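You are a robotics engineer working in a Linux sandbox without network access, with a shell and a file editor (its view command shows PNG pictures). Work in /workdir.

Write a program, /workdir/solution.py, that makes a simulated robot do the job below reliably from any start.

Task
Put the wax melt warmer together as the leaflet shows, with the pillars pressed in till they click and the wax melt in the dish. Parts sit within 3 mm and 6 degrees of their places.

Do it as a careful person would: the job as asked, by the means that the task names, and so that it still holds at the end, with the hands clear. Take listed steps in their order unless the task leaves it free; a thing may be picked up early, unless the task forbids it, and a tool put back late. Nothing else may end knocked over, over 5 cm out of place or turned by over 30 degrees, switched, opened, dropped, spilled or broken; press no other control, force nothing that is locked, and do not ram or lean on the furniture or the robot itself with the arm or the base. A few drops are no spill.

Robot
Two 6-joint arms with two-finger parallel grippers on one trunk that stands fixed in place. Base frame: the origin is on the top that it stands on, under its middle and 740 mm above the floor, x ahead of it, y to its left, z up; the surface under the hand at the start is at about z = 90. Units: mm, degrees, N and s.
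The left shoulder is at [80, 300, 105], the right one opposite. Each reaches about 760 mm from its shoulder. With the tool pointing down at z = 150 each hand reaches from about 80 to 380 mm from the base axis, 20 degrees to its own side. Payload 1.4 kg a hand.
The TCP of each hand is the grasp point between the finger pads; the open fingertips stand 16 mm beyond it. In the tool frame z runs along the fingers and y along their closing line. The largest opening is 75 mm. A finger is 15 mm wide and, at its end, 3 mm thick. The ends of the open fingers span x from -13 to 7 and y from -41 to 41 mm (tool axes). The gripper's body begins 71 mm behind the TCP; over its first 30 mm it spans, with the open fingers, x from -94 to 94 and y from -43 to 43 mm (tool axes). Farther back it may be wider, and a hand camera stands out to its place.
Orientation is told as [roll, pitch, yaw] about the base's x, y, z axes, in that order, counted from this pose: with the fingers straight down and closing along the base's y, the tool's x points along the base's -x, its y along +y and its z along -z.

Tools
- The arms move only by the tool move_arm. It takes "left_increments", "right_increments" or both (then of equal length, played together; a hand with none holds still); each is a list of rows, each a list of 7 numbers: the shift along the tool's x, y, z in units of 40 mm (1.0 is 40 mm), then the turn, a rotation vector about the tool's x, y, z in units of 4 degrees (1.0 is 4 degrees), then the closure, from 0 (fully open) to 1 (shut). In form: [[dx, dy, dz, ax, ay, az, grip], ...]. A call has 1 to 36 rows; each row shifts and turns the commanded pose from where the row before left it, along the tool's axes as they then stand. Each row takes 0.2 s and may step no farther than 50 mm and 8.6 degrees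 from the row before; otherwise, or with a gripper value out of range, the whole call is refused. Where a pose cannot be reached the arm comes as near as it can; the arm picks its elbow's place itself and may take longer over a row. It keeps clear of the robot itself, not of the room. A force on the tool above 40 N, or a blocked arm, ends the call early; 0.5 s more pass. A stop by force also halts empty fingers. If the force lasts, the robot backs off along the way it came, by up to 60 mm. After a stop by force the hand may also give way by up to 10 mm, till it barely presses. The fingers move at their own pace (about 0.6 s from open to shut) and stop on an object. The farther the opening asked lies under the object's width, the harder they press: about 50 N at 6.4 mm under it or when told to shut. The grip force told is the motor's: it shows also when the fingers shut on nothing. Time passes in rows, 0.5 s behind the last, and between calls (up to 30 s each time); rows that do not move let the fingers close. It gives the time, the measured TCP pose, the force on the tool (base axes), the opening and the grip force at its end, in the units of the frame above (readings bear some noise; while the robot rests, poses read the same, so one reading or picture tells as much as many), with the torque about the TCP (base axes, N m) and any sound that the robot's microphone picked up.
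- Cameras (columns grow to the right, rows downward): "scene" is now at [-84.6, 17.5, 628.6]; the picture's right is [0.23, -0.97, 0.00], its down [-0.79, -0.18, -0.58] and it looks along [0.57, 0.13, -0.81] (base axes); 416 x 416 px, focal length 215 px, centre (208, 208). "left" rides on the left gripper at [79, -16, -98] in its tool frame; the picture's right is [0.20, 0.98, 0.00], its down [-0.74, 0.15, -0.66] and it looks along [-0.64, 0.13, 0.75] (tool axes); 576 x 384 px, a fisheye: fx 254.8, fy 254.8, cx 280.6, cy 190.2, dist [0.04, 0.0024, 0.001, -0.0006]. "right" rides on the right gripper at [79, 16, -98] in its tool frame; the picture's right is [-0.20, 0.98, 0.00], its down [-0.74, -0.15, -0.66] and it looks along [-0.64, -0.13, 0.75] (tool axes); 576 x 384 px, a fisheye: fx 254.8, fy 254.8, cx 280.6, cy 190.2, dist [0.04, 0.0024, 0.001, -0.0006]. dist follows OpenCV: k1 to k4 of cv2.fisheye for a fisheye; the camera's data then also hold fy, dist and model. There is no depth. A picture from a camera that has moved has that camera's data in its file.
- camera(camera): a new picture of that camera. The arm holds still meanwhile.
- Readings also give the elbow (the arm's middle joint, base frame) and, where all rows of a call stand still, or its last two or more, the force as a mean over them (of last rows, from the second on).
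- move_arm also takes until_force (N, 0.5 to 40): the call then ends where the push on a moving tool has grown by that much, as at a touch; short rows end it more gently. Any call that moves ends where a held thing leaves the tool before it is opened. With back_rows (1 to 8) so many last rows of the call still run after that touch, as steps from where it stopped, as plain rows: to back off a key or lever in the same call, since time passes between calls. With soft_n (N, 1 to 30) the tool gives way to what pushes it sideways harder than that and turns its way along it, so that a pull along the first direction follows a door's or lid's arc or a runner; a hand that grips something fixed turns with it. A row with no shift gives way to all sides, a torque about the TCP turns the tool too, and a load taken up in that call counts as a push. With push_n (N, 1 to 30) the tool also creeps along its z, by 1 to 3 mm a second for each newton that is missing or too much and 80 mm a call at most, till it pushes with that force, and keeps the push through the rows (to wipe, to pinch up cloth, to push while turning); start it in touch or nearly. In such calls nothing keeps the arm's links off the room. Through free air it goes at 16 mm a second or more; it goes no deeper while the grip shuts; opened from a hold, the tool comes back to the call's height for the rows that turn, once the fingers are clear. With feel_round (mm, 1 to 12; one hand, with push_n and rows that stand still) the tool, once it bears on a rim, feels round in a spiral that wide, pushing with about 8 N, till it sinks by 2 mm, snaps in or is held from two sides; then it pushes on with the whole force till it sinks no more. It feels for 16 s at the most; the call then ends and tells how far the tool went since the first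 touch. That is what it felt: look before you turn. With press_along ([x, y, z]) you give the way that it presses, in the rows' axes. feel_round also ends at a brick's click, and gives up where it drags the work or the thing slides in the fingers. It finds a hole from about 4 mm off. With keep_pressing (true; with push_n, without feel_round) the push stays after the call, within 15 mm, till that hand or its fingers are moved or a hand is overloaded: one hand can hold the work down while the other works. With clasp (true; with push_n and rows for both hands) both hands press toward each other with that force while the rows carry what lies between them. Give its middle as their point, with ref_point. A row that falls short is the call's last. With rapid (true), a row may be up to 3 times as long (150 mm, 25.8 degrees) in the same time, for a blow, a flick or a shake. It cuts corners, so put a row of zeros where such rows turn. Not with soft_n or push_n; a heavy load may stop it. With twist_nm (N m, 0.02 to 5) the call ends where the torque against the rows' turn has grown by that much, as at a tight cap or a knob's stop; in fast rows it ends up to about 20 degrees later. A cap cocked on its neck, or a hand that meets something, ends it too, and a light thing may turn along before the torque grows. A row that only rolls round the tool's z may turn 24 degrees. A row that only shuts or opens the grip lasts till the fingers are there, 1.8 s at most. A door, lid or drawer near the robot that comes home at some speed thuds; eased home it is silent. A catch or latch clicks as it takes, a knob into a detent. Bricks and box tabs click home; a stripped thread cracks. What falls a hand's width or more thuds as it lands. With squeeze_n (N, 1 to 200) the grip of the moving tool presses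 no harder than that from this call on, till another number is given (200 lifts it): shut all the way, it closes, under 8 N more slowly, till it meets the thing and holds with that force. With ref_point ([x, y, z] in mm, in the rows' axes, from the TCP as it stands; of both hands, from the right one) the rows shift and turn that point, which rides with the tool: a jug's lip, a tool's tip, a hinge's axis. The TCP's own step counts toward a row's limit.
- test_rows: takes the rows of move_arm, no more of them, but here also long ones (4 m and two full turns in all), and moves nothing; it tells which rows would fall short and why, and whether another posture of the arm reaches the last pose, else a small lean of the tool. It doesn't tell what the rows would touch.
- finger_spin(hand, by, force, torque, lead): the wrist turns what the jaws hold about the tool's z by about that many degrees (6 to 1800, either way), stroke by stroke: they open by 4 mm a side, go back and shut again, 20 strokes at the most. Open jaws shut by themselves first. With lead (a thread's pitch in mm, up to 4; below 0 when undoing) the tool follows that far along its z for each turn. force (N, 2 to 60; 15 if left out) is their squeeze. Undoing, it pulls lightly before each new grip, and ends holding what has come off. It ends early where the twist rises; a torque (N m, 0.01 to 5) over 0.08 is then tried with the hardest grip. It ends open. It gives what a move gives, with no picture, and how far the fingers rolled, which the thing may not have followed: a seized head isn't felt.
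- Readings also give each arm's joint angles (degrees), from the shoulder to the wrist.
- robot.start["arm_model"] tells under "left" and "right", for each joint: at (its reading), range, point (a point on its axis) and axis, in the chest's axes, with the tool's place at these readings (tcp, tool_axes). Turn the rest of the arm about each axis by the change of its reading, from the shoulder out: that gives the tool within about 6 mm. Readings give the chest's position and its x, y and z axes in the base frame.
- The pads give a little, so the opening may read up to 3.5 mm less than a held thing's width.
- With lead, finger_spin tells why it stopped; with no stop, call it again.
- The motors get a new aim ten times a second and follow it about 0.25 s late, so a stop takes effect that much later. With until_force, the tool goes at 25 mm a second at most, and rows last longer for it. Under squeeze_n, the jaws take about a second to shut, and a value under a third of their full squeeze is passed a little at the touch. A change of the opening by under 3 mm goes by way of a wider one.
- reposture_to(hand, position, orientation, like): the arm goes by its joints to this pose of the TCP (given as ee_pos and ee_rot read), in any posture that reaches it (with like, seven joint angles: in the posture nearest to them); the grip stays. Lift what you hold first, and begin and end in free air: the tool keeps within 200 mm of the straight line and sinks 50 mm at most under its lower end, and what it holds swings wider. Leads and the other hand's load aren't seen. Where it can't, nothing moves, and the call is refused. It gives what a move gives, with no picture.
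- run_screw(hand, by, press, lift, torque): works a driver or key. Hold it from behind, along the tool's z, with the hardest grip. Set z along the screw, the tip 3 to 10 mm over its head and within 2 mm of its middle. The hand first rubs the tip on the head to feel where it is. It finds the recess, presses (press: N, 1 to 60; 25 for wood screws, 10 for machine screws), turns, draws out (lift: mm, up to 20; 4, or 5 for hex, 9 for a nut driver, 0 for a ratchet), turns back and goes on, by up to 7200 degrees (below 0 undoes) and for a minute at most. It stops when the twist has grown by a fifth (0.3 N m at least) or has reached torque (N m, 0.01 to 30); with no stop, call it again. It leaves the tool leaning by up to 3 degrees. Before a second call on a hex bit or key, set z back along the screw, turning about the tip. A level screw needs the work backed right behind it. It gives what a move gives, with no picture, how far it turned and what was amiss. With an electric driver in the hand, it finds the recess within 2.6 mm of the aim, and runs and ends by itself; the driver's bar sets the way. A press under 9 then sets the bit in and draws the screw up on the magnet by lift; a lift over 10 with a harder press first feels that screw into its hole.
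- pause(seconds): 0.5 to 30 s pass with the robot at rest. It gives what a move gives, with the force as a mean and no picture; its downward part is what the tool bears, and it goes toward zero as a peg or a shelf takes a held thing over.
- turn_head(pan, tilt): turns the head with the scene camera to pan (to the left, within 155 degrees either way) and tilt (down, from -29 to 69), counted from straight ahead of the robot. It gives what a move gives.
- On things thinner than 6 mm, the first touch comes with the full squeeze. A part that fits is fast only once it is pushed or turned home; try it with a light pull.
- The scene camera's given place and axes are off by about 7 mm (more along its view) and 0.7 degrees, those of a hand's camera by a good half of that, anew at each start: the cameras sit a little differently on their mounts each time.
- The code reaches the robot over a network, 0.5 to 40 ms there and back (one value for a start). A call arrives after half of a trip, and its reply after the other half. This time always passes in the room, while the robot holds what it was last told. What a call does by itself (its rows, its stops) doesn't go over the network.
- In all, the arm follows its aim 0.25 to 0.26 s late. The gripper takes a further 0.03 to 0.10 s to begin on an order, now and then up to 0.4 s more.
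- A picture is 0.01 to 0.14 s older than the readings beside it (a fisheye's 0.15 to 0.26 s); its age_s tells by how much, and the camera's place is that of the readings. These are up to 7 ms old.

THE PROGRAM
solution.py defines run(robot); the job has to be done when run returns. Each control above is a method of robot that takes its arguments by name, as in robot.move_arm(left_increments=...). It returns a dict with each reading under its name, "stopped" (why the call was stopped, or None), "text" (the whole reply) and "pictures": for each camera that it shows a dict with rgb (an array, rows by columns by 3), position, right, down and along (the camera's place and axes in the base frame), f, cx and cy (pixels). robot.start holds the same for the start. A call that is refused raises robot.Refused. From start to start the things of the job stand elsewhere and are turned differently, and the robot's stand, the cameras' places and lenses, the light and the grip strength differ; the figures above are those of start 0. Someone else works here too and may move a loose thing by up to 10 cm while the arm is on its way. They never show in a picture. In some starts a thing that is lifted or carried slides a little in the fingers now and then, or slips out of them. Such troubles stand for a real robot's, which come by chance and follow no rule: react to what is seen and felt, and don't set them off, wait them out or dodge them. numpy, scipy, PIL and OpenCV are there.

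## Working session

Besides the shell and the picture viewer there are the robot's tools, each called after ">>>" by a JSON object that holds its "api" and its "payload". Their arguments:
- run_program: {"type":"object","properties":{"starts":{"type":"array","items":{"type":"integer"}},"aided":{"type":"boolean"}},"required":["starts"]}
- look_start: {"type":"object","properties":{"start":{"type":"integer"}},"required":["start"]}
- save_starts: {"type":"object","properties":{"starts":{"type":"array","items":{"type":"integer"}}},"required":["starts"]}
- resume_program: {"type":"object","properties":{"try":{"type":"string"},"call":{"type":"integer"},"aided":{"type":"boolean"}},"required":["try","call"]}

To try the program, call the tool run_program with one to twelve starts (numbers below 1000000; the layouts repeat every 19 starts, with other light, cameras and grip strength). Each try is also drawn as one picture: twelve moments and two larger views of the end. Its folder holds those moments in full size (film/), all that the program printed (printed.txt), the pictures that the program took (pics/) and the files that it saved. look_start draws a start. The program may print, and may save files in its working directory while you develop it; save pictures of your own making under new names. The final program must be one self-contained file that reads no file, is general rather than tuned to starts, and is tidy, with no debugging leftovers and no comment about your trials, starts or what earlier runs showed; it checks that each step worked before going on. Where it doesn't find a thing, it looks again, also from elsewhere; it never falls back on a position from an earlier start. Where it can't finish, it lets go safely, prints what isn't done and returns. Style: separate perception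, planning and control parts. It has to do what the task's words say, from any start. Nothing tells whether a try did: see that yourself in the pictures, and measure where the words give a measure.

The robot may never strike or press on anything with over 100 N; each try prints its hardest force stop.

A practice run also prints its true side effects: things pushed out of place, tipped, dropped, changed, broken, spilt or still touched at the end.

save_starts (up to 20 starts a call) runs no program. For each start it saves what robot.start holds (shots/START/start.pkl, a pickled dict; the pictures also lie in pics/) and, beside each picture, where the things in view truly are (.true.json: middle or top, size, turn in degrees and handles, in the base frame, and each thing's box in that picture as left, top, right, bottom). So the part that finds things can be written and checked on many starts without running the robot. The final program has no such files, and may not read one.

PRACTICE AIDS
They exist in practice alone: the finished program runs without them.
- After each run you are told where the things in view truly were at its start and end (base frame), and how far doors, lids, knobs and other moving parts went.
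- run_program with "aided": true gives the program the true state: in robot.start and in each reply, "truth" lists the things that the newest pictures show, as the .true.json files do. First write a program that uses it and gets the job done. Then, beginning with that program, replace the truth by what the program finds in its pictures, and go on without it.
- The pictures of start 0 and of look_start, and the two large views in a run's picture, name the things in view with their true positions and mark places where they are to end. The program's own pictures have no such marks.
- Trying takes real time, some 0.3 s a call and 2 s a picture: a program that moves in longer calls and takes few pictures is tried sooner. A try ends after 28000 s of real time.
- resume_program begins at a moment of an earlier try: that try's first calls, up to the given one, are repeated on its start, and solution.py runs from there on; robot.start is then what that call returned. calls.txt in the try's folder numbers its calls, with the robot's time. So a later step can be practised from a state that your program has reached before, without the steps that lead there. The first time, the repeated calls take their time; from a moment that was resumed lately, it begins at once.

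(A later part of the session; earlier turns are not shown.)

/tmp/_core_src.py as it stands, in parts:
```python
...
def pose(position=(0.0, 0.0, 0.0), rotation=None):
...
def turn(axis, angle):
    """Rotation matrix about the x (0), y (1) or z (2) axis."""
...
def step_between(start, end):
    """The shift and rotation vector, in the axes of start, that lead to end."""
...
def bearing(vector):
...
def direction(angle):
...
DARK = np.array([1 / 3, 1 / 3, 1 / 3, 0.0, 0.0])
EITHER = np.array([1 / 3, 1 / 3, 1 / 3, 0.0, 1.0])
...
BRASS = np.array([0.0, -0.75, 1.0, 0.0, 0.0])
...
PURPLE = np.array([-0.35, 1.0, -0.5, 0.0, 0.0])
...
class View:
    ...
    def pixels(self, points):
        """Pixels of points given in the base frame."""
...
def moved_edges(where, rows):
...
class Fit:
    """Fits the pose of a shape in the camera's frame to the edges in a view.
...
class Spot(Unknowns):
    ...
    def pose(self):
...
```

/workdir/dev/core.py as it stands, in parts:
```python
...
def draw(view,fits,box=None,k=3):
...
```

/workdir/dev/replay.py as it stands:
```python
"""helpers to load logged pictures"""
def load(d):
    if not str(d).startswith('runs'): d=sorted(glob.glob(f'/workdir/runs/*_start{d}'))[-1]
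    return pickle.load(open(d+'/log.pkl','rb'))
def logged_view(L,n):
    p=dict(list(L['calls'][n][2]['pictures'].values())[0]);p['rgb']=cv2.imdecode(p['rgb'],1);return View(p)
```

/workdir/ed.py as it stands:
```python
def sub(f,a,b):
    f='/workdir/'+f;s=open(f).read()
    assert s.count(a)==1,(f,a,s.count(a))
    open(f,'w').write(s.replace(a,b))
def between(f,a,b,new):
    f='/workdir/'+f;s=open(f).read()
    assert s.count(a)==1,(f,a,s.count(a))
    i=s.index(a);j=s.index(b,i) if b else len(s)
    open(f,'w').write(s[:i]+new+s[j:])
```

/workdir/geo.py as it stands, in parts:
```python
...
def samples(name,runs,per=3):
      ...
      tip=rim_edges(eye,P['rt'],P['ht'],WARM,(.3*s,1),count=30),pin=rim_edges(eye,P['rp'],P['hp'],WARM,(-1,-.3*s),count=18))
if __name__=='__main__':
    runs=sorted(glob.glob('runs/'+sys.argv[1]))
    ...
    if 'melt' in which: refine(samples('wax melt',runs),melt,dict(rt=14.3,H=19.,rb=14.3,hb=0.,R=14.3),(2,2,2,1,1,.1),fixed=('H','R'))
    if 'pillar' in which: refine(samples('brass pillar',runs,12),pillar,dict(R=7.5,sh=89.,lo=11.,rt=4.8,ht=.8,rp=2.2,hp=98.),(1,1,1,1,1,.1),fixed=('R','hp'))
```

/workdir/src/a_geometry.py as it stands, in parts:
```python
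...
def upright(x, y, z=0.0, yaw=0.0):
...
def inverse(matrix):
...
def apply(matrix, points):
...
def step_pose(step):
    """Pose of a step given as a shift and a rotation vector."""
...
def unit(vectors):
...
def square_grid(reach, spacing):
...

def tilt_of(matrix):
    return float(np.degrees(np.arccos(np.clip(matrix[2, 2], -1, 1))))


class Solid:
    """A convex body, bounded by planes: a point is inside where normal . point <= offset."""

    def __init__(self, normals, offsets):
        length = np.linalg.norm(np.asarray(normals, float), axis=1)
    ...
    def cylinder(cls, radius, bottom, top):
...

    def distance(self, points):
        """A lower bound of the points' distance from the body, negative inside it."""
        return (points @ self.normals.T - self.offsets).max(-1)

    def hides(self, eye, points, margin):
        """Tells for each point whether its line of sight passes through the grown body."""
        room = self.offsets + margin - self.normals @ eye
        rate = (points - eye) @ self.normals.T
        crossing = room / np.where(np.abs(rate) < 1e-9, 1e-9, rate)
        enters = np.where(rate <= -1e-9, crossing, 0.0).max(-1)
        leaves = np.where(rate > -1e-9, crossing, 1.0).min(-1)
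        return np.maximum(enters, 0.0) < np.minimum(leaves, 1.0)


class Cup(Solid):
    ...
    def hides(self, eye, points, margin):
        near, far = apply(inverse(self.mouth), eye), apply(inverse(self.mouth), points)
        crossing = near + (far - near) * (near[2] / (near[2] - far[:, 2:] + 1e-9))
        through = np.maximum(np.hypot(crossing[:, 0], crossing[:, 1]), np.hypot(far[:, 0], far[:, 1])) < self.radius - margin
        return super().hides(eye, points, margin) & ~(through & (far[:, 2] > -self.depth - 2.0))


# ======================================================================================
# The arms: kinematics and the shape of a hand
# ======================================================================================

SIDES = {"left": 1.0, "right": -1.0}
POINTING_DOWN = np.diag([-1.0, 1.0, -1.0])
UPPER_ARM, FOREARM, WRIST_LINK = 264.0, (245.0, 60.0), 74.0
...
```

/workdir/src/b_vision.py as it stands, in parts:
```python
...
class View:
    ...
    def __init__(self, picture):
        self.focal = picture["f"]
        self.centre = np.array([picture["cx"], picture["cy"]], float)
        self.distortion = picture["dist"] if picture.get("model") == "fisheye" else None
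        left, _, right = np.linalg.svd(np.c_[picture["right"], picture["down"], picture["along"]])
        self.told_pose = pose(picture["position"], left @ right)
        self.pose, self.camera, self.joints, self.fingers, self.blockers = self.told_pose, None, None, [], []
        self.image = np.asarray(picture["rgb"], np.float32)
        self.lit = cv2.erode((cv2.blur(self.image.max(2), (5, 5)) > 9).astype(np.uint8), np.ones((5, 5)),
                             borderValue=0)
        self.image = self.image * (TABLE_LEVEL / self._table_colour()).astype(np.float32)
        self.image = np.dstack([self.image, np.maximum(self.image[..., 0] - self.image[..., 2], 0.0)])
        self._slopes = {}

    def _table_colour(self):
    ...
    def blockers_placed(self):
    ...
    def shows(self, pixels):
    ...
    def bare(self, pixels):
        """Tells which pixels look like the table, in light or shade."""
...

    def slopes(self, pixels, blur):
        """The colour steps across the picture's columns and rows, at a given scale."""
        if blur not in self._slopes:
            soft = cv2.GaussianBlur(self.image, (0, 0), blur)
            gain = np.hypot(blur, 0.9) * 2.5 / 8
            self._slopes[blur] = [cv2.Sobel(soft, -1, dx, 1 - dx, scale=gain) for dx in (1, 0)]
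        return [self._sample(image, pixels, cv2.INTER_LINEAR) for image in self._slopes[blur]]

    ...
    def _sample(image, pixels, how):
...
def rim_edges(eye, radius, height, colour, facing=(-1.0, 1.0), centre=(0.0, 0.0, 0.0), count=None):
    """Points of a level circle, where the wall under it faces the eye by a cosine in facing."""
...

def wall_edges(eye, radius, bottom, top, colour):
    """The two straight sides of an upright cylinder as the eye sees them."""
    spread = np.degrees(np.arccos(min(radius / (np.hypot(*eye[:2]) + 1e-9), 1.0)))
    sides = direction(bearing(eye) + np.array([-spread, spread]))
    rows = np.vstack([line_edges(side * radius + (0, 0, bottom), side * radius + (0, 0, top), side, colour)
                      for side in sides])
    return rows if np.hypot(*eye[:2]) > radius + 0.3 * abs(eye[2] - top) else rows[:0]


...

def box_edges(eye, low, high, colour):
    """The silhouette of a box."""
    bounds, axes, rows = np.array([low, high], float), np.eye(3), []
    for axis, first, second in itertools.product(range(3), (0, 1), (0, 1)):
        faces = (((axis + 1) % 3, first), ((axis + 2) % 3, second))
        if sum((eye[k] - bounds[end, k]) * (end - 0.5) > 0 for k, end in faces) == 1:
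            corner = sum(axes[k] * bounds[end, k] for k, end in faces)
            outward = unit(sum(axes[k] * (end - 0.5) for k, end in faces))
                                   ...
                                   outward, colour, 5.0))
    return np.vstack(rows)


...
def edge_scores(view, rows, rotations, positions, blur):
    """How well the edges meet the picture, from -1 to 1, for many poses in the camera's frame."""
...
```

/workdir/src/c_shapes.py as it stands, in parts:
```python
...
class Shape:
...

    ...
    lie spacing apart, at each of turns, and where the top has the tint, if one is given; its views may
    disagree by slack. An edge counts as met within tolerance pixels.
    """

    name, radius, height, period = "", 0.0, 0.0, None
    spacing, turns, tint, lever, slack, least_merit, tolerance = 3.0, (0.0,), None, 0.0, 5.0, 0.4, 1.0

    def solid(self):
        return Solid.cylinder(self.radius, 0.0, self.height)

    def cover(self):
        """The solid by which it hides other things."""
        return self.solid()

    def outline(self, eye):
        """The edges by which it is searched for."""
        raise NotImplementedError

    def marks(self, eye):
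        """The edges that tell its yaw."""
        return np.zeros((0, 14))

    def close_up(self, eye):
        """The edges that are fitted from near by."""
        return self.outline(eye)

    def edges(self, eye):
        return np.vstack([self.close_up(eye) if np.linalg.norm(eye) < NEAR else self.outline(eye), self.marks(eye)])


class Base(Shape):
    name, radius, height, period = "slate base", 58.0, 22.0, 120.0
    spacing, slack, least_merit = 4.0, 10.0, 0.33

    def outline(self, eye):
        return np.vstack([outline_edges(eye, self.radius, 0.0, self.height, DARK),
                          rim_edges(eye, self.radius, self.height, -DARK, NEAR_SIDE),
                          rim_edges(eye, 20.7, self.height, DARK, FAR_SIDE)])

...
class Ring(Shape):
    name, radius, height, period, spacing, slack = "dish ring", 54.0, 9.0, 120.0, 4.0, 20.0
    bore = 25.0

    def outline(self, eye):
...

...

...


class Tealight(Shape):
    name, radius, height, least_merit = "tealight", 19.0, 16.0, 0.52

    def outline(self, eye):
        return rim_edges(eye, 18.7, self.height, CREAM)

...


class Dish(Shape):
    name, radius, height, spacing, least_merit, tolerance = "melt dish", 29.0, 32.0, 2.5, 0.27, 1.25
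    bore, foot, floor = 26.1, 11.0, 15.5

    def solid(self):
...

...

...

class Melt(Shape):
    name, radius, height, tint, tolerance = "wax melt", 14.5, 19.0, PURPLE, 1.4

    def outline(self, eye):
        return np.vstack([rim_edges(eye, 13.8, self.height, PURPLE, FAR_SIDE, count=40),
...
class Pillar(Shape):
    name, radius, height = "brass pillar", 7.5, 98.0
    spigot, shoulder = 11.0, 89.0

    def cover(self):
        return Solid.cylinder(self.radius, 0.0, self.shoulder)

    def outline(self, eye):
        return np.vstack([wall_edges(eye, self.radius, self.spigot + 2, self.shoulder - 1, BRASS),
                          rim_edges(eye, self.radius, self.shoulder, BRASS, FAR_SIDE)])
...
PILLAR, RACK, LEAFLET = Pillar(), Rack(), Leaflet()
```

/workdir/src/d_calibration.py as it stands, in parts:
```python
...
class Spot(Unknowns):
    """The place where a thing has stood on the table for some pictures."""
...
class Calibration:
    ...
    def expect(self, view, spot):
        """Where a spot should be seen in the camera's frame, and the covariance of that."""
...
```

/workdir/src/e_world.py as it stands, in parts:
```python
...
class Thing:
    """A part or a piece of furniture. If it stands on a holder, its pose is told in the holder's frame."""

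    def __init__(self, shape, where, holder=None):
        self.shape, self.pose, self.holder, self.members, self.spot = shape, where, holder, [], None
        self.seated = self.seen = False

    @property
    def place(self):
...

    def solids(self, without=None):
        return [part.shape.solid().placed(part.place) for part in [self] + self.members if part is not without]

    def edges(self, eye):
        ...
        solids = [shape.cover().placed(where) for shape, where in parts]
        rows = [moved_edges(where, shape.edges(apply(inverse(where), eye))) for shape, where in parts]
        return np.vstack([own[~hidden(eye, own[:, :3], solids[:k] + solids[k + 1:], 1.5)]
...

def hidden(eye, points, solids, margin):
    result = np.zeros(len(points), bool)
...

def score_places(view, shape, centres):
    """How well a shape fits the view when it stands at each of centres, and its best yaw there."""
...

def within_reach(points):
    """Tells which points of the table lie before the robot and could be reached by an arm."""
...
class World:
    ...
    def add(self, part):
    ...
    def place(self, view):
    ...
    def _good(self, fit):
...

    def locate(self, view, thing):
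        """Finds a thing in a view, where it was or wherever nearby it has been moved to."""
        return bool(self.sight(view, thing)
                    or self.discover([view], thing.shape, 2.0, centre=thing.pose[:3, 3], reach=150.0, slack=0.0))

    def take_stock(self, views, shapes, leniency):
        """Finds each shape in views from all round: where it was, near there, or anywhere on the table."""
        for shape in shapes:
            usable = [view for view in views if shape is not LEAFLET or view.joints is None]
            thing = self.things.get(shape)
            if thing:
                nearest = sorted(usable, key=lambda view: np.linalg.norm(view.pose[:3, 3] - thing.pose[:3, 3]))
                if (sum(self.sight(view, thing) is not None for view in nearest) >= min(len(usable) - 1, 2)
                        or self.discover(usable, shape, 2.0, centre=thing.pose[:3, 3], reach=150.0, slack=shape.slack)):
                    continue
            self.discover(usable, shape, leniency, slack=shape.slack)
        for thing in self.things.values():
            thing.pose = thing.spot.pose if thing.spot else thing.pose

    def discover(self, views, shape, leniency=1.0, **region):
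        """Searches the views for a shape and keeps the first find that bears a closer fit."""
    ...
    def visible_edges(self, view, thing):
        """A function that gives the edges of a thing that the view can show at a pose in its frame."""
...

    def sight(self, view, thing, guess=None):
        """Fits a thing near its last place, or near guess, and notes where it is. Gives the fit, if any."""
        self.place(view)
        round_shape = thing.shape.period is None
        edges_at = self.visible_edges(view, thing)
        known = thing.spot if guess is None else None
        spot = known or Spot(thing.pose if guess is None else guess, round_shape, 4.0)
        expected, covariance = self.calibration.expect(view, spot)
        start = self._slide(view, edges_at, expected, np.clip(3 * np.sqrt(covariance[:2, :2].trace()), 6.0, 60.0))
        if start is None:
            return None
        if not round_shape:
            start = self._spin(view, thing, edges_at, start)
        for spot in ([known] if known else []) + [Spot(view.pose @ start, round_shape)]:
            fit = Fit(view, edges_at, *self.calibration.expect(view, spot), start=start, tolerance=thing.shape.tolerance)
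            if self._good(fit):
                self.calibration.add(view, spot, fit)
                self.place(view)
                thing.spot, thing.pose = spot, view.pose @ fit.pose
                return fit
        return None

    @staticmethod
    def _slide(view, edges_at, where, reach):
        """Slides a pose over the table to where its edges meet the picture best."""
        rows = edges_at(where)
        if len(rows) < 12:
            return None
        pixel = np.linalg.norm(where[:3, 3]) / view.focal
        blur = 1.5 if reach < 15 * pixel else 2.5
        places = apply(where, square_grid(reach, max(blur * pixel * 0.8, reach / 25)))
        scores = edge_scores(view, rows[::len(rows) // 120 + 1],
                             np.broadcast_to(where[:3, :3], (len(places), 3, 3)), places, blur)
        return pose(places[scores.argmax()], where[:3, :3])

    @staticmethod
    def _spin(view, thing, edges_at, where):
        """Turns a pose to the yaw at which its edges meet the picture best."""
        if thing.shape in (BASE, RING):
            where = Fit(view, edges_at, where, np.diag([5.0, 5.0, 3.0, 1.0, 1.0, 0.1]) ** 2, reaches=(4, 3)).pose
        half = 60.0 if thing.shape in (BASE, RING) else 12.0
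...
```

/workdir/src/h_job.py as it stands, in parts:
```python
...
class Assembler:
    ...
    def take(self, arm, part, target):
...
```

View /workdir/v/sv.png

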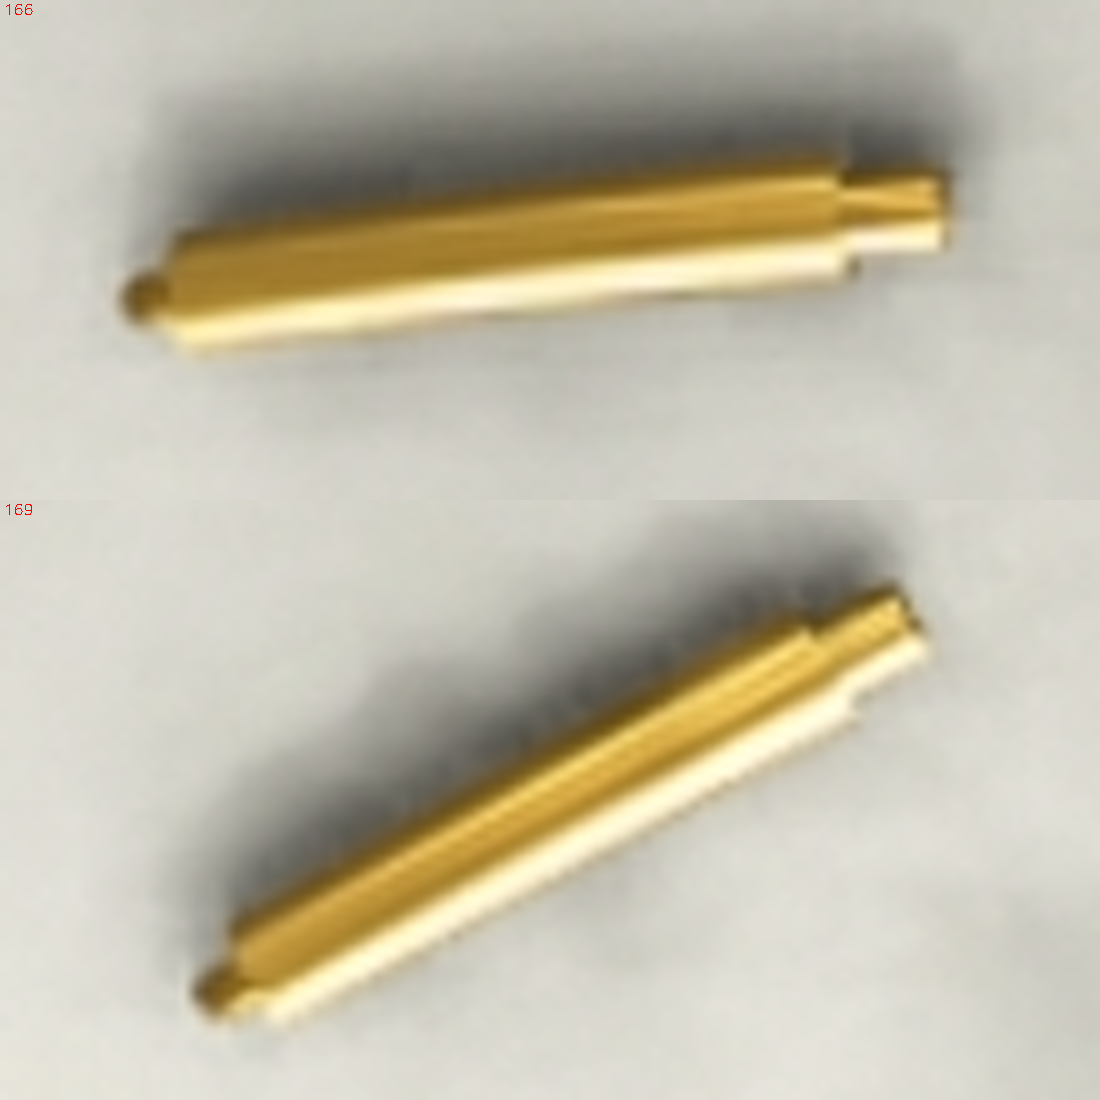

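```bash
cd /workdir && cat > /tmp/e2.py <<'EOF'
exec(open('/workdir/ed.py').read())
# ---------------- geometry
sub('src/a_geometry.py','''def tilt_of(matrix):
    return float(np.degrees(np.arccos(np.clip(matrix[2, 2], -1, 1))))
''','''def tilt_of(matrix):
    return float(np.degrees(np.arccos(np.clip(matrix[2, 2], -1, 1))))


def squaring(line, normal):
    """The least rotation that makes a line square to a normal."""
    return step_pose(np.r_[0, 0, 0, unit(np.cross(normal, line)) * np.degrees(np.arcsin(np.clip(line @ normal, -1, 1)))])[:3, :3]
''')
sub('src/a_geometry.py','''    def hides(self, eye, points, margin):
        near, far =''','''    def distance(self, points):
        local = apply(inverse(self.mouth), points)
        hollow = np.minimum(self.radius - np.hypot(local[..., 0], local[..., 1]), local[..., 2] + self.depth)
        return np.maximum(super().distance(points), hollow)

    def hides(self, eye, points, margin):
        near, far =''')
sub('src/a_geometry.py','''        return super().hides(eye, points, margin) & ~(through & (far[:, 2] > -self.depth - 2.0))
''','''        return super().hides(eye, points, margin) & ~(through & (far[:, 2] > -self.depth - 2.0))


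def hidden(eye, points, solids, margin):
    result = np.zeros(len(points), bool)
    for solid in solids:
        result |= solid.hides(eye, points, margin)
    return result
''')
between('src/e_world.py','def hidden(eye, points, solids, margin):','def score_places','')
# ---------------- vision
sub('src/b_vision.py','        self._slopes = {}\n','        self._blur, self._slopes = None, None\n')
sub('src/b_vision.py','''        if blur not in self._slopes:''','''        if blur != self._blur:''')
sub('src/b_vision.py','''            self._slopes[blur] = [cv2''','''            self._blur, self._slopes = blur, [cv2''')
sub('src/b_vision.py','for image in self._slopes[blur]]','for image in self._slopes]')
sub('src/b_vision.py','def wall_edges(eye, radius, bottom, top, colour):','def wall_edges(eye, radius, bottom, top, colour, spacing=3.5):')
sub('src/b_vision.py','''side * radius + (0, 0, top), side, colour)
                      for side in sides])''','''side * radius + (0, 0, top), side, colour, spacing)
                      for side in sides])''')
sub('src/b_vision.py','''def box_edges(eye''','''def stack_edges(eye, sections, colour):
    """The silhouette, from any side, of cylinders on one axis. Each is given by its radius, bottom and top."""
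    solids, rows = [Solid.cylinder(*section) for section in sections], []
    side = 0.3 * np.hypot(*eye[:2]) / np.linalg.norm(eye)
    for k, (radius, bottom, top) in enumerate(sections):
        own = [wall_edges(eye, radius, bottom + 1.0, top - 1.0, colour, np.clip((top - bottom) / 6.0, 1.5, 3.5))]
        for end, sign in ((bottom, -1.0), (top, 1.0)):
            facing = (-1.0, -side) if sign * (eye[2] - end) > 0 else (side, 1.0)
            own.append(rim_edges(eye, radius, end, colour, facing, count=int(np.clip(radius * 2.5, 20, 84))))
            own[-1][:, 8] = sign
        own = np.vstack(own)
        rows.append(own[~hidden(eye, 2 * own[:, :3] - eye, solids[:k] + solids[k + 1:], 0.2)])
    return np.vstack(rows)


def box_edges(eye''')
EOF
python3 /tmp/e2.py && grep -n "solid()\|cover()" src/*.py
```

```text
src/c_shapes.py:29:        return self.solid()
src/c_shapes.py:94:        return Cup(super().solid(), pose((0.0, 0.0, self.height)), self.bore, self.height - self.floor)
src/e_world.py:19:        return [part.shape.solid().placed(part.place) for part in [self] + self.members if part is not without]
src/e_world.py:24:        solids = [shape.cover().placed(where) for shape, where in parts]
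src/h_job.py:47:            view.blockers.append(arm.load.shape.solid().placed(inverse(arm.model.mount) @ arm.load.pose))
```

```bash
cd /workdir && export OMP_NUM_THREADS=1 && cat > t25.py <<'EOF'
import sys;sys.argv=sys.argv[:1]
src=open('geo.py').read().split("if __name__")[0];exec(src)
S=samples('brass pillar',['runs/018_start101','runs/018_start109','runs/018_start104','runs/018_start106'],3)
ims=[]
secs=((4.8,0,11),(7.5,11,89),(4.0,89,95.5),(2.4,95.5,98))
for v,p0,m,_,d,n in S[::3]+S[2:3]:
    def edges_at(w):
        rows=stack_edges(inverse(w)[:3,3],secs,BRASS);return rows[~hidden(np.zeros(3),apply(w,rows[:,:3]),v.fingers,.5)]
    f=Fit(v,edges_at,p0,np.diag([1,1,1,1,1,.1])**2,reaches=(3,3,2))
    print(d,n,inverse(p0)[:3,3],f.share,f.count,step_between(p0,f.pose))
    ims.append(draw(v,[f],box=170,k=4))
cv2.imwrite('v/sv.png',np.vstack([np.hstack(ims[:2]),np.hstack(ims[2:4])]))
EOF
rm -f v/sv.png; python3 t25.py
```

```text
runs/018_start101 113 [  33.86 -121.26  113.59] 0.8421052631578947 64 [-0.63  1.67 -1.37 -0.31  0.24 -0.  ]
runs/018_start109 82 [ 98.62 -54.55 130.2 ] 0.8115942028985508 56 [-0.07  0.38 -0.56 -0.31 -1.38  0.  ]
runs/018_start104 73 [ 73.66 -64.86 153.82] 0.9491525423728814 56 [ 0.31  0.17  0.26 -1.08 -2.02  0.  ]
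runs/018_start106 73 [   3.66 -107.24  152.23] 0.8676470588235294 59 [-0.15  0.08 -0.15 -1.18  0.23 -0.  ]
runs/018_start101 119 [  33.94 -121.35  113.96] 0.868421052631579 66 [-0.19 -0.02 -1.07 -1.28  0.04 -0.  ]
```

View /workdir/v/sv.png

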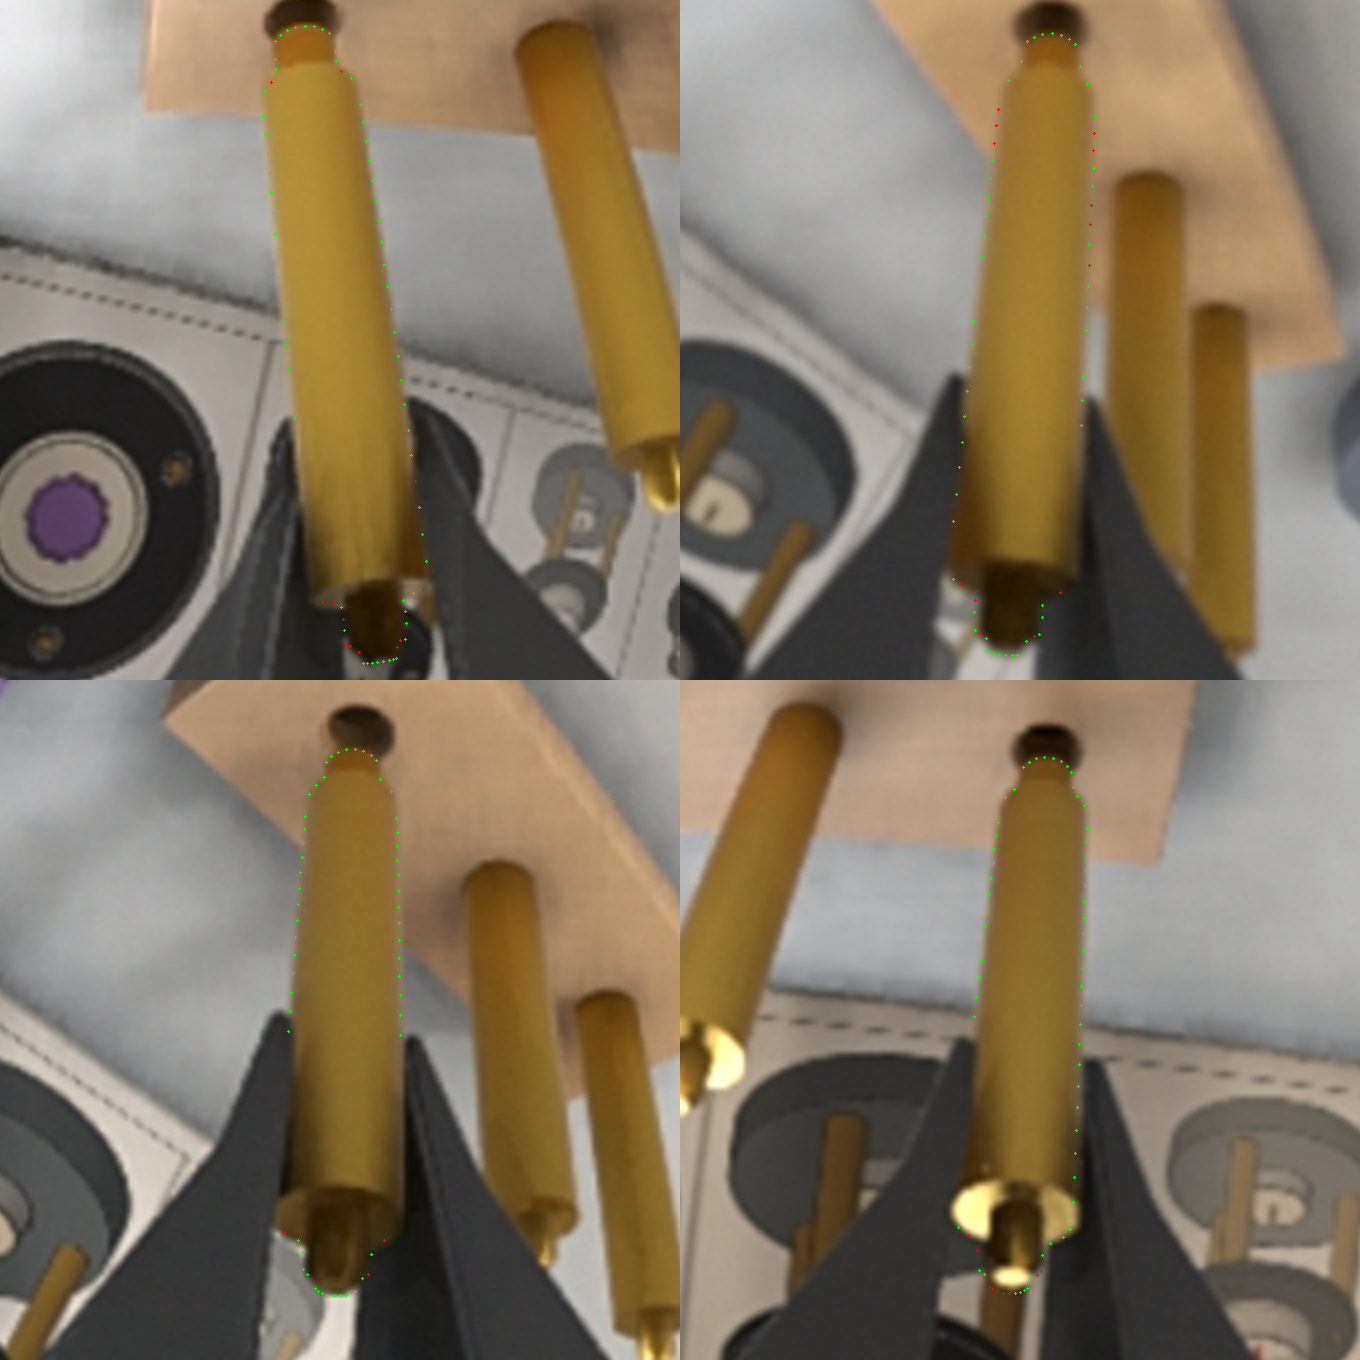

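```bash
cd /workdir && cat > /tmp/e3.py <<'EOF'
exec(open('/workdir/ed.py').read())
f='src/c_shapes.py'
sub(f,'''    disagree by slack. An edge counts as met within tolerance pixels.
    """
''','''    disagree by slack. An edge counts as met within tolerance pixels. A part that can tumble is a stack
    of sections in a colour, is searched for at each of tilts, and may be the same either way up.
    """
''')
sub(f,'''0.0, 5.0, 0.4, 1.0

''','''0.0, 5.0, 0.4, 1.0
    sections, colour, tilts, reversible = (), EITHER, (), False

    @property
    def middle(self):
        return np.array([0.0, 0.0, self.height / 2])

    @property
    def flip(self):
        return pose(2 * self.middle, turn(1, 180.0))

    def points(self):
        """Points on the surface of a part."""
        count = int(np.clip(self.radius * 0.7, 8, 32))
        around = direction(np.arange(count) * 360.0 / count)
        return np.vstack([around * radius + (0, 0, height) for outer, bottom, top in self.sections
                          for radius in np.arange(outer, outer / 4, -14.0)
                          for height in np.linspace(bottom, top, int((top - bottom) / 14) + 2)])

    def lowest(self, where):
        return float(apply(where, self.points())[:, 2].min())

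    def at_rest(self, where):
        """The nearest pose in which it stands or lies on the table."""
        tilt = 90.0 * round(tilt_of(where) / 90.0) if self.sections else 0.0
        if tilt == 90.0:
            rotation = turn(2, bearing(where[:3, 2])) @ turn(1, tilt)
        else:
            rotation = turn(2, bearing(where[:3, 1]) - 90.0) @ turn(1, tilt)
        middle = np.r_[apply(where, self.middle)[:2], self.radius if tilt == 90.0 else self.height / 2]
        return pose(middle, rotation) @ pose(-self.middle)

''')
sub(f,'''    def edges(self, eye):
        return np.vstack(''','''    def edges(self, eye, tumbled=False):
        if self.reversible and eye[2] < self.height / 2:
            return moved_edges(self.flip, self.edges(apply(self.flip, eye)))
        if self.sections and eye[2] < self.height + 0.15 * np.hypot(*eye[:2]):
            return stack_edges(eye, self.sections, self.colour)
        return np.vstack(''')
sub(f,'''    bore = 25.0
''','''    sections, colour, tilts, reversible = ((54.0, 0.0, 9.0),), DARK, (0, 14, 28, 45, 62, 80), True
    bore = 25.0
''')
sub(f,'''"tealight", 19.0, 16.0, 0.52
''','''"tealight", 19.0, 16.0, 0.52
    sections, tilts = ((19.0, 0.0, 16.0),), (0, 25, 55, 90, 125, 155, 180)
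''')
sub(f,'''    bore, foot, floor = 26.1, 11.0, 15.5
''','''    sections, tilts = ((24.0, 0.0, 10.6), (29.2, 10.6, 31.8)), (0, 20, 40, 65, 90, 120, 155, 180)
    bore, floor = 26.1, 15.5
''')
sub(f,'''19.0, PURPLE, 1.4
''','''19.0, PURPLE, 1.4
    sections, colour, tilts, reversible = ((14.4, 0.6, 18.4),), PURPLE, (0, 30, 60, 90), True
''')
sub(f,'''    name, radius, height = "brass pillar", 7.5, 98.0
    spigot, shoulder = 11.0, 89.0
''','''    name, radius, height = "brass pillar", 7.5, 98.0
    spigot, shoulder = 11.0, 89.0
    sections = ((4.8, 0.0, spigot), (7.5, spigot, shoulder), (3.5, shoulder, 95.5), (2.2, 95.5, 98.0))
    colour, tilts = BRASS, (0, 20, 45, 70, 90, 110, 135, 160)

    def edges(self, eye, tumbled=False):
        return stack_edges(eye, self.sections, self.colour) if tumbled else super().edges(eye)
''')
EOF
python3 /tmp/e3.py; grep -n "\.foot\|shape_points\|Spot(" src/*.py dev/*.py t23.py
```

```text
src/d_calibration.py:15:class Spot(Unknowns):
src/d_calibration.py:76:        return self.footing @ forward(self.side, joints + self._bend(joints))
src/d_calibration.py:80:        true = joints_for(self.side, inverse(self.footing) @ tool)
src/d_calibration.py:90:        return self.footing @ camera, slopes, (turns * self.PLAY ** 2) @ turns.T + self.NOISE
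src/e_world.py:246:        spot = known or Spot(thing.pose if guess is None else guess, round_shape, 4.0)
src/e_world.py:253:        for spot in ([known] if known else []) + [Spot(view.pose @ start, round_shape)]:
src/f_planning.py:58:def shape_points(shape):
src/f_planning.py:90:                                + ([apply(load[1], shape_points(load[0]))] if load else []))
```

```bash
cd /workdir && cat > /tmp/e4.py <<'EOF'
exec(open('/workdir/ed.py').read())
sub('src/a_geometry.py','''def squaring(line, normal):''','''def spun_like(matrix, other):
    """A pose turned about its own z axis to lie as near as it can to another one."""
    change = matrix[:3, :3].T @ other[:3, :3]
    return matrix @ upright(0, 0, 0, bearing((change[0, 0] + change[1, 1], change[1, 0] - change[0, 1])))


def squaring(line, normal):''')
between('src/d_calibration.py','class Spot(Unknowns):','''    @property
    def pose(self):''','''class Spot(Unknowns):
    """The place where a thing has been for some pictures: at rest on the table, or else in any pose."""

    def __init__(self, shape, guess, spread=40.0, resting=True):
        self.guess, spin = shape.at_rest(guess) if resting else guess, 10.0 if shape.period else 1.0
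        if not resting:
            super().__init__((spread, spread, spread, 10.0, 10.0, spin))
        elif is_lying(self.guess):
            super().__init__((0.05, spread, spread, 10.0, 0.03, spin))
        else:
            super().__init__((spread, spread, 0.05, 0.03, 0.03, spin))

''')
sub('src/a_geometry.py','''def spun_like(''','''def is_lying(matrix):
    return 45.0 < tilt_of(matrix) < 135.0


def spun_like(''')
f='src/e_world.py'
sub(f,'''    def __init__(self, shape, where, holder=None):
        self.shape, self.pose, self.holder, self.members, self.spot = shape, where, holder, [], None
        self.seated = self.seen = False
''','''    def __init__(self, shape, where, holder=None, tumbled=False):
        self.shape, self.pose, self.holder, self.tumbled = shape, where, holder, tumbled
        self.members, self.spot, self.seated, self.seen = [], None, False, False
''')
sub(f,'''If it stands on a holder, its pose is told in the holder's frame."""''','''If it stands on a holder, its pose is told in the holder's frame.

    A tumbled part need not stand upright, nor on the table.
    """''')
sub(f,'''    def solids(self, without=None):
        return [part.shape''','''    @property
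    def middle(self):
        return apply(self.place, self.shape.middle)

    def solids(self, without=None):
        return [part.shape''')
sub(f,'shape.edges(apply(inverse(where), eye))) for shape, where in parts]','shape.edges(apply(inverse(where), eye), self.tumbled)) for shape, where in parts]')
between(f,'def score_places(view, shape, centres):','def within_reach','''def tinted(view, shape, points):
    """Tells at which points the view shows a shape's tint."""
    if shape.tint is None:
        return np.ones(len(points), bool)
    colours = view.colours(view.pixels(points))
    return colours @ shape.tint[:3] < colours.mean(1) * (shape.tint.sum() - 0.12)


def score_attitudes(view, edges_at, points, attitudes, spacing):
    """Tries edges at points in attitudes, which are poses about a point with x toward the eye.

    Gives for each point the best score, the attitude that has it, and the bearing of the eye.
    """
    to_camera, toward = inverse(view.pose), view.pose[:3, 3] - points
    pixel = np.percentile(np.linalg.norm(toward, axis=1), 30) / view.focal
    blur = float(np.clip(np.round(1.2 * spacing / pixel) / 2, 0.6, 4.0))
    bearings = np.degrees(np.arctan2(toward[:, 1], toward[:, 0]))
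    facing = to_camera[:3, :3] @ Rotation.from_euler("z", bearings[:, None], degrees=True).as_matrix()
    typical_eye = np.array([np.median(np.hypot(toward[:, 0], toward[:, 1])), 0.0, np.median(toward[:, 2])])
    scores = []
    for attitude in attitudes:
        rows = edges_at(apply(inverse(attitude), typical_eye))
        rows = moved_edges(attitude, rows[::len(rows) // 45 + 1])
        scores.append(edge_scores(view, rows, facing, apply(to_camera, points), blur))
    return np.max(scores, 0), np.argmax(scores, 0), bearings


def score_places(view, shape, centres):
    """How well a shape fits the view when it stands at each of centres, and its best yaw there."""
    scores, yaws = np.zeros(len(centres)), np.zeros(len(centres))
    tried = tinted(view, shape, centres + (0, 0, shape.height))
    if tried.any():
        attitudes = [upright(0, 0, 0, angle) for angle in shape.turns]
        scores[tried], best, bearings = score_attitudes(view, shape.outline, centres[tried], attitudes,
                                                        max(shape.spacing, shape.lever / 25.0))
        yaws[tried] = bearings + np.take(shape.turns, best)
    if shape is not LEAFLET:
        likely = scores > 0.1
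        around = direction(np.arange(0.0, 360.0, 22.5)) * (shape.radius + 10.0) + shape.middle
        scores[likely] *= np.minimum(view.bare(view.pixels(centres[likely, None] + around)).mean(1) / 0.75, 1.0)
    return scores, yaws


class Hunt:
    """Searches some views for a part that may lie anyhow: each view makes guesses, and all of them judge."""

    GUESSES, SHAKES, FARTHEST, LEAST_MERIT = 3, 700, 480.0, 0.25

    def __init__(self, views, shape, solids):
        self.views, self.shape, self.solids = views, shape, solids
        self.spacing = float(np.clip(shape.radius / 6.0, 3.5, 7.0))
        self.attitudes = []
        for tilt in shape.tilts:
            swing = max(shape.radius / 2, shape.height / 2) * np.sin(np.radians(tilt))
            count = int(np.pi * swing / self.spacing * (2.0 if swing < 30.0 else 1.0)) + 1
            self.attitudes += [pose(rotation=turn(2, 360.0 * k / count) @ turn(1, tilt)) @ pose(-shape.middle)
                               for k in range(count)]

    def best(self, centre, reach):
        """The merit and the pose of the best find near a point."""
        grid = square_grid(reach, self.spacing) + (centre[0], centre[1], 0.0)
        grid = grid[within_reach(grid) & (np.linalg.norm((grid - centre)[:, :2], axis=1) < reach)]
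        levels = [grid + (0, 0, height) for height in (45.0, 80.0, 120.0)]
        middles = np.vstack([grid + (0, 0, 15.0)] + [level[self._gaps(level) < 25.0] for level in levels])
        middles = middles[self._gaps(middles) > 0.0]
        finds = [self._shake(guess, view) for view in self.views for guess in self._guesses(view, middles)]
        return max(finds, key=lambda find: find[0], default=(0.0, None))

    def _gaps(self, points):
        return np.min([solid.distance(points) for solid in self.solids] + [np.full(len(points), np.inf)], 0)

    def _guesses(self, view, middles):
        eye = view.pose[:3, 3]
        pixels = view.pixels(middles)
        middles = middles[view.shows(pixels) & (np.linalg.norm(middles - eye, axis=1) < self.FARTHEST)]
        middles = middles[tinted(view, self.shape, middles) if self.shape.colour is not BRASS else
                          view.colours(view.pixels(middles)) @ BRASS[:3] < 0.0]
        middles = middles[view.busy(middles, self.shape.radius) & ~hidden(eye, middles, self.solids + view.blockers_placed(), 0.0)]
        if not len(middles):
            return
        scores, best, bearings = score_attitudes(view, lambda eye: self.shape.edges(eye, True), middles,
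                                                 self.attitudes, self.spacing)
        rays = unit(middles - eye)
        for _ in range(self.GUESSES):
            k = scores.argmax()
            if scores[k] < 0.15:
                return
            yield upright(*middles[k], bearings[k]) @ self.attitudes[best[k]]
            scores[np.linalg.norm(np.cross(middles - eye, rays[k]), axis=1) < 0.7 * self.shape.radius + 8.0] = 0.0

    def _shake(self, where, source):
        """Shakes a pose ever less, and most along the line of sight. Gives its merit and where it settles."""
        random, shape = np.random.default_rng(0), self.shape
        ray = unit(apply(where, shape.middle) - source.pose[:3, 3])
        for size, blur in ((1.0, 2.5), (0.7, 2.0), (0.45, 1.5), (0.25, 1.5), (0.12, 1.5)):
            noise = random.normal(0.0, size, (self.SHAKES, 6))
            turns = Rotation.from_rotvec(noise[:, 3:] * (12.0, 12.0, 0.0), degrees=True)
            shifts = 2.5 * noise[:, :3] + np.outer(18.0 * noise[:, 5], ray)
            rotations = where[:3, :3] @ turns.as_matrix()
            middles = apply(where, shape.middle) + shifts
            scores = self._scores(where, rotations, middles - rotations @ shape.middle, blur)
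            best = np.argsort(scores)[-4:]
            where = pose(middles[best].mean(0), where[:3, :3] @ turns[best].mean().as_matrix()) @ pose(-shape.middle)
        points = apply(where, shape.points())
        borne = abs(min(points[:, 2].min(), max(self._gaps(points).min(), 0.0))) < 9.0
        return float(scores.max()) * (1.0 if borne else 0.5), where

    def _scores(self, where, rotations, positions, blur):
        """How well poses near a given one meet all views, the nearer ones counting more."""
        total, weights = np.zeros(len(positions)), 0.3
        for view in self.views:
            eye, to_camera = view.pose[:3, 3], inverse(view.pose)
            rows = self.shape.edges(apply(inverse(where), eye), True)
            points = apply(where, rows[:, :3])
            shown = view.shows(view.pixels(points)) & ~hidden(eye, points, self.solids + view.blockers_placed(), 1.5)
            if shown.sum() >= 10:
                weight, rows = shown.mean() * min(250.0 / np.linalg.norm(where[:3, 3] - eye), 1.0) ** 2, rows[shown]
                total += weight * edge_scores(view, rows[::len(rows) // 50 + 1], to_camera[:3, :3] @ rotations,
                                              apply(to_camera, positions), blur)
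                weights += weight
        return total / weights


''')
sub('src/b_vision.py','''    def slopes(self, pixels, blur):''','''    def busy(self, points, radius):
        """Tells which points of the base frame have clear edges within about a radius of them."""
        steps = cv2.morphologyEx(self.image[..., :3], cv2.MORPH_GRADIENT, np.ones((3, 3))).max(2) > 18.0
        away = cv2.distanceTransform((~steps).astype(np.uint8), cv2.DIST_L2, 3)
        away = self._sample(away, self.pixels(points), cv2.INTER_LINEAR)
        return away < 0.7 * radius * self.focal / np.linalg.norm(points - self.pose[:3, 3], axis=1)

    def slopes(self, pixels, blur):''')
between(f,'''    def locate(self, view, thing):''','''    def take_stock''','''    def locate(self, view, thing):
        """Finds a thing in a view, where it was or wherever nearby it has been moved to."""
        if self.sight(view, thing):
            return True
        if thing.tumbled:
            return self.hunt([view], thing.shape, thing.middle, 120.0) and bool(self.sight(view, thing))
        return bool(self.discover([view], thing.shape, 2.0, centre=thing.pose[:3, 3], reach=150.0, slack=0.0))

    def hunt(self, views, shape, centre, reach):
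        """Searches the views for a part that may lie anyhow near a point. Tells whether it is found."""
        for view in views:
            self.place(view)
        thing = self.things.get(shape) or Thing(shape, None, tumbled=True)
        merit, where = Hunt(views, shape, self.solids(without=thing)).best(centre, reach)
        if merit >= Hunt.LEAST_MERIT:
            self.things[shape], thing.pose, thing.spot = thing, where, None
        return merit >= Hunt.LEAST_MERIT

''')
between(f,'''    def sight(self, view, thing, guess=None):''','''    @staticmethod
    def _spin(''','''    def sight(self, view, thing, guess=None):
        """Fits a thing near its last place, or near guess, and notes where it is. Gives the fit, if any."""
        self.place(view)
        shape, edges_at = thing.shape, self.visible_edges(view, thing)
        known = thing.spot if guess is None else None
        spot = known or Spot(shape, thing.pose if guess is None else guess, 4.0, not thing.tumbled)
        expected, covariance = self.calibration.expect(view, spot)
        start = self._slide(view, edges_at, expected, np.clip(3 * np.sqrt(covariance[:3, :3].trace()), 6.0, 60.0))
        if start is None:
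            return None
        if thing.tumbled:
            start = self._tumble(view, shape, edges_at, start)
        if shape.period:
            start = self._spin(view, thing, edges_at, start)
        spots = [known] * bool(known) + [Spot(shape, view.pose @ start)]
        for spot in spots + [Spot(shape, view.pose @ start, 15.0, False)] * thing.tumbled:
            expected, covariance = self.calibration.expect(view, spot)
            fit = Fit(view, edges_at, expected, covariance, start if shape.period else spun_like(start, expected),
                      tolerance=shape.tolerance)
            if self._good(fit):
                self.calibration.add(view, spot, fit)
                self.place(view)
                thing.spot, thing.pose = spot, view.pose @ fit.pose
                return fit
        return None

    @staticmethod
    def _slide(view, edges_at, where, reach):
        """Slides a pose over the table to where its edges meet the picture best."""
        rows = edges_at(where)
        if len(rows) < 12:
            return None
        pixel = np.linalg.norm(where[:3, 3]) / view.focal
        blur = 1.5 if reach < 15 * pixel else 2.5
        places = where[:3, 3] + square_grid(reach, max(blur * pixel * 0.8, reach / 25)) @ view.pose[:3, :3]
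        scores = edge_scores(view, rows[::len(rows) // 120 + 1],
                             np.broadcast_to(where[:3, :3], (len(places), 3, 3)), places, blur)
        return pose(places[scores.argmax()], where[:3, :3])

    @staticmethod
    def _tumble(view, shape, edges_at, where):
        """Lets a pose tilt freely, and turns it end over end if it then meets the picture better."""
        fits = [Fit(view, edges_at, start, np.diag([8.0, 8.0, 8.0, 10.0, 10.0, 0.1]) ** 2, reaches=(7, 6, 5, 4, 3, 2),
                    tolerance=shape.tolerance) for start in (where, where @ shape.flip)[:2 - shape.reversible]]
        return max(fits, key=lambda fit: fit.count * (1.7 - 0.7 / max(fit.share, 0.1))).pose

''')
sub('src/c_shapes.py','''    colour, tilts = BRASS,''','''    colour, tilts = BRASS,''')
EOF
python3 /tmp/e4.py; cat dev/trace.py | grep -n "_wrap(World,'sight'"
```

```text
46:_wrap(World,'sight',lambda s,r,view,thing,guess=None: say(f"    sight #{view.number} {thing.shape.name}",_note(view,thing.shape.name,r is not None),_p(thing.pose) if r else ''))
54:_wrap(World,'sight',lambda s,r,view,thing,guess=None: Trace.seen.append((view.number,thing.shape.name,inverse(view.pose)@thing.pose,None,None,view.pose,[(x.normals,x.offsets) for x in view.blockers],len(thing.members))) if r else None)
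```

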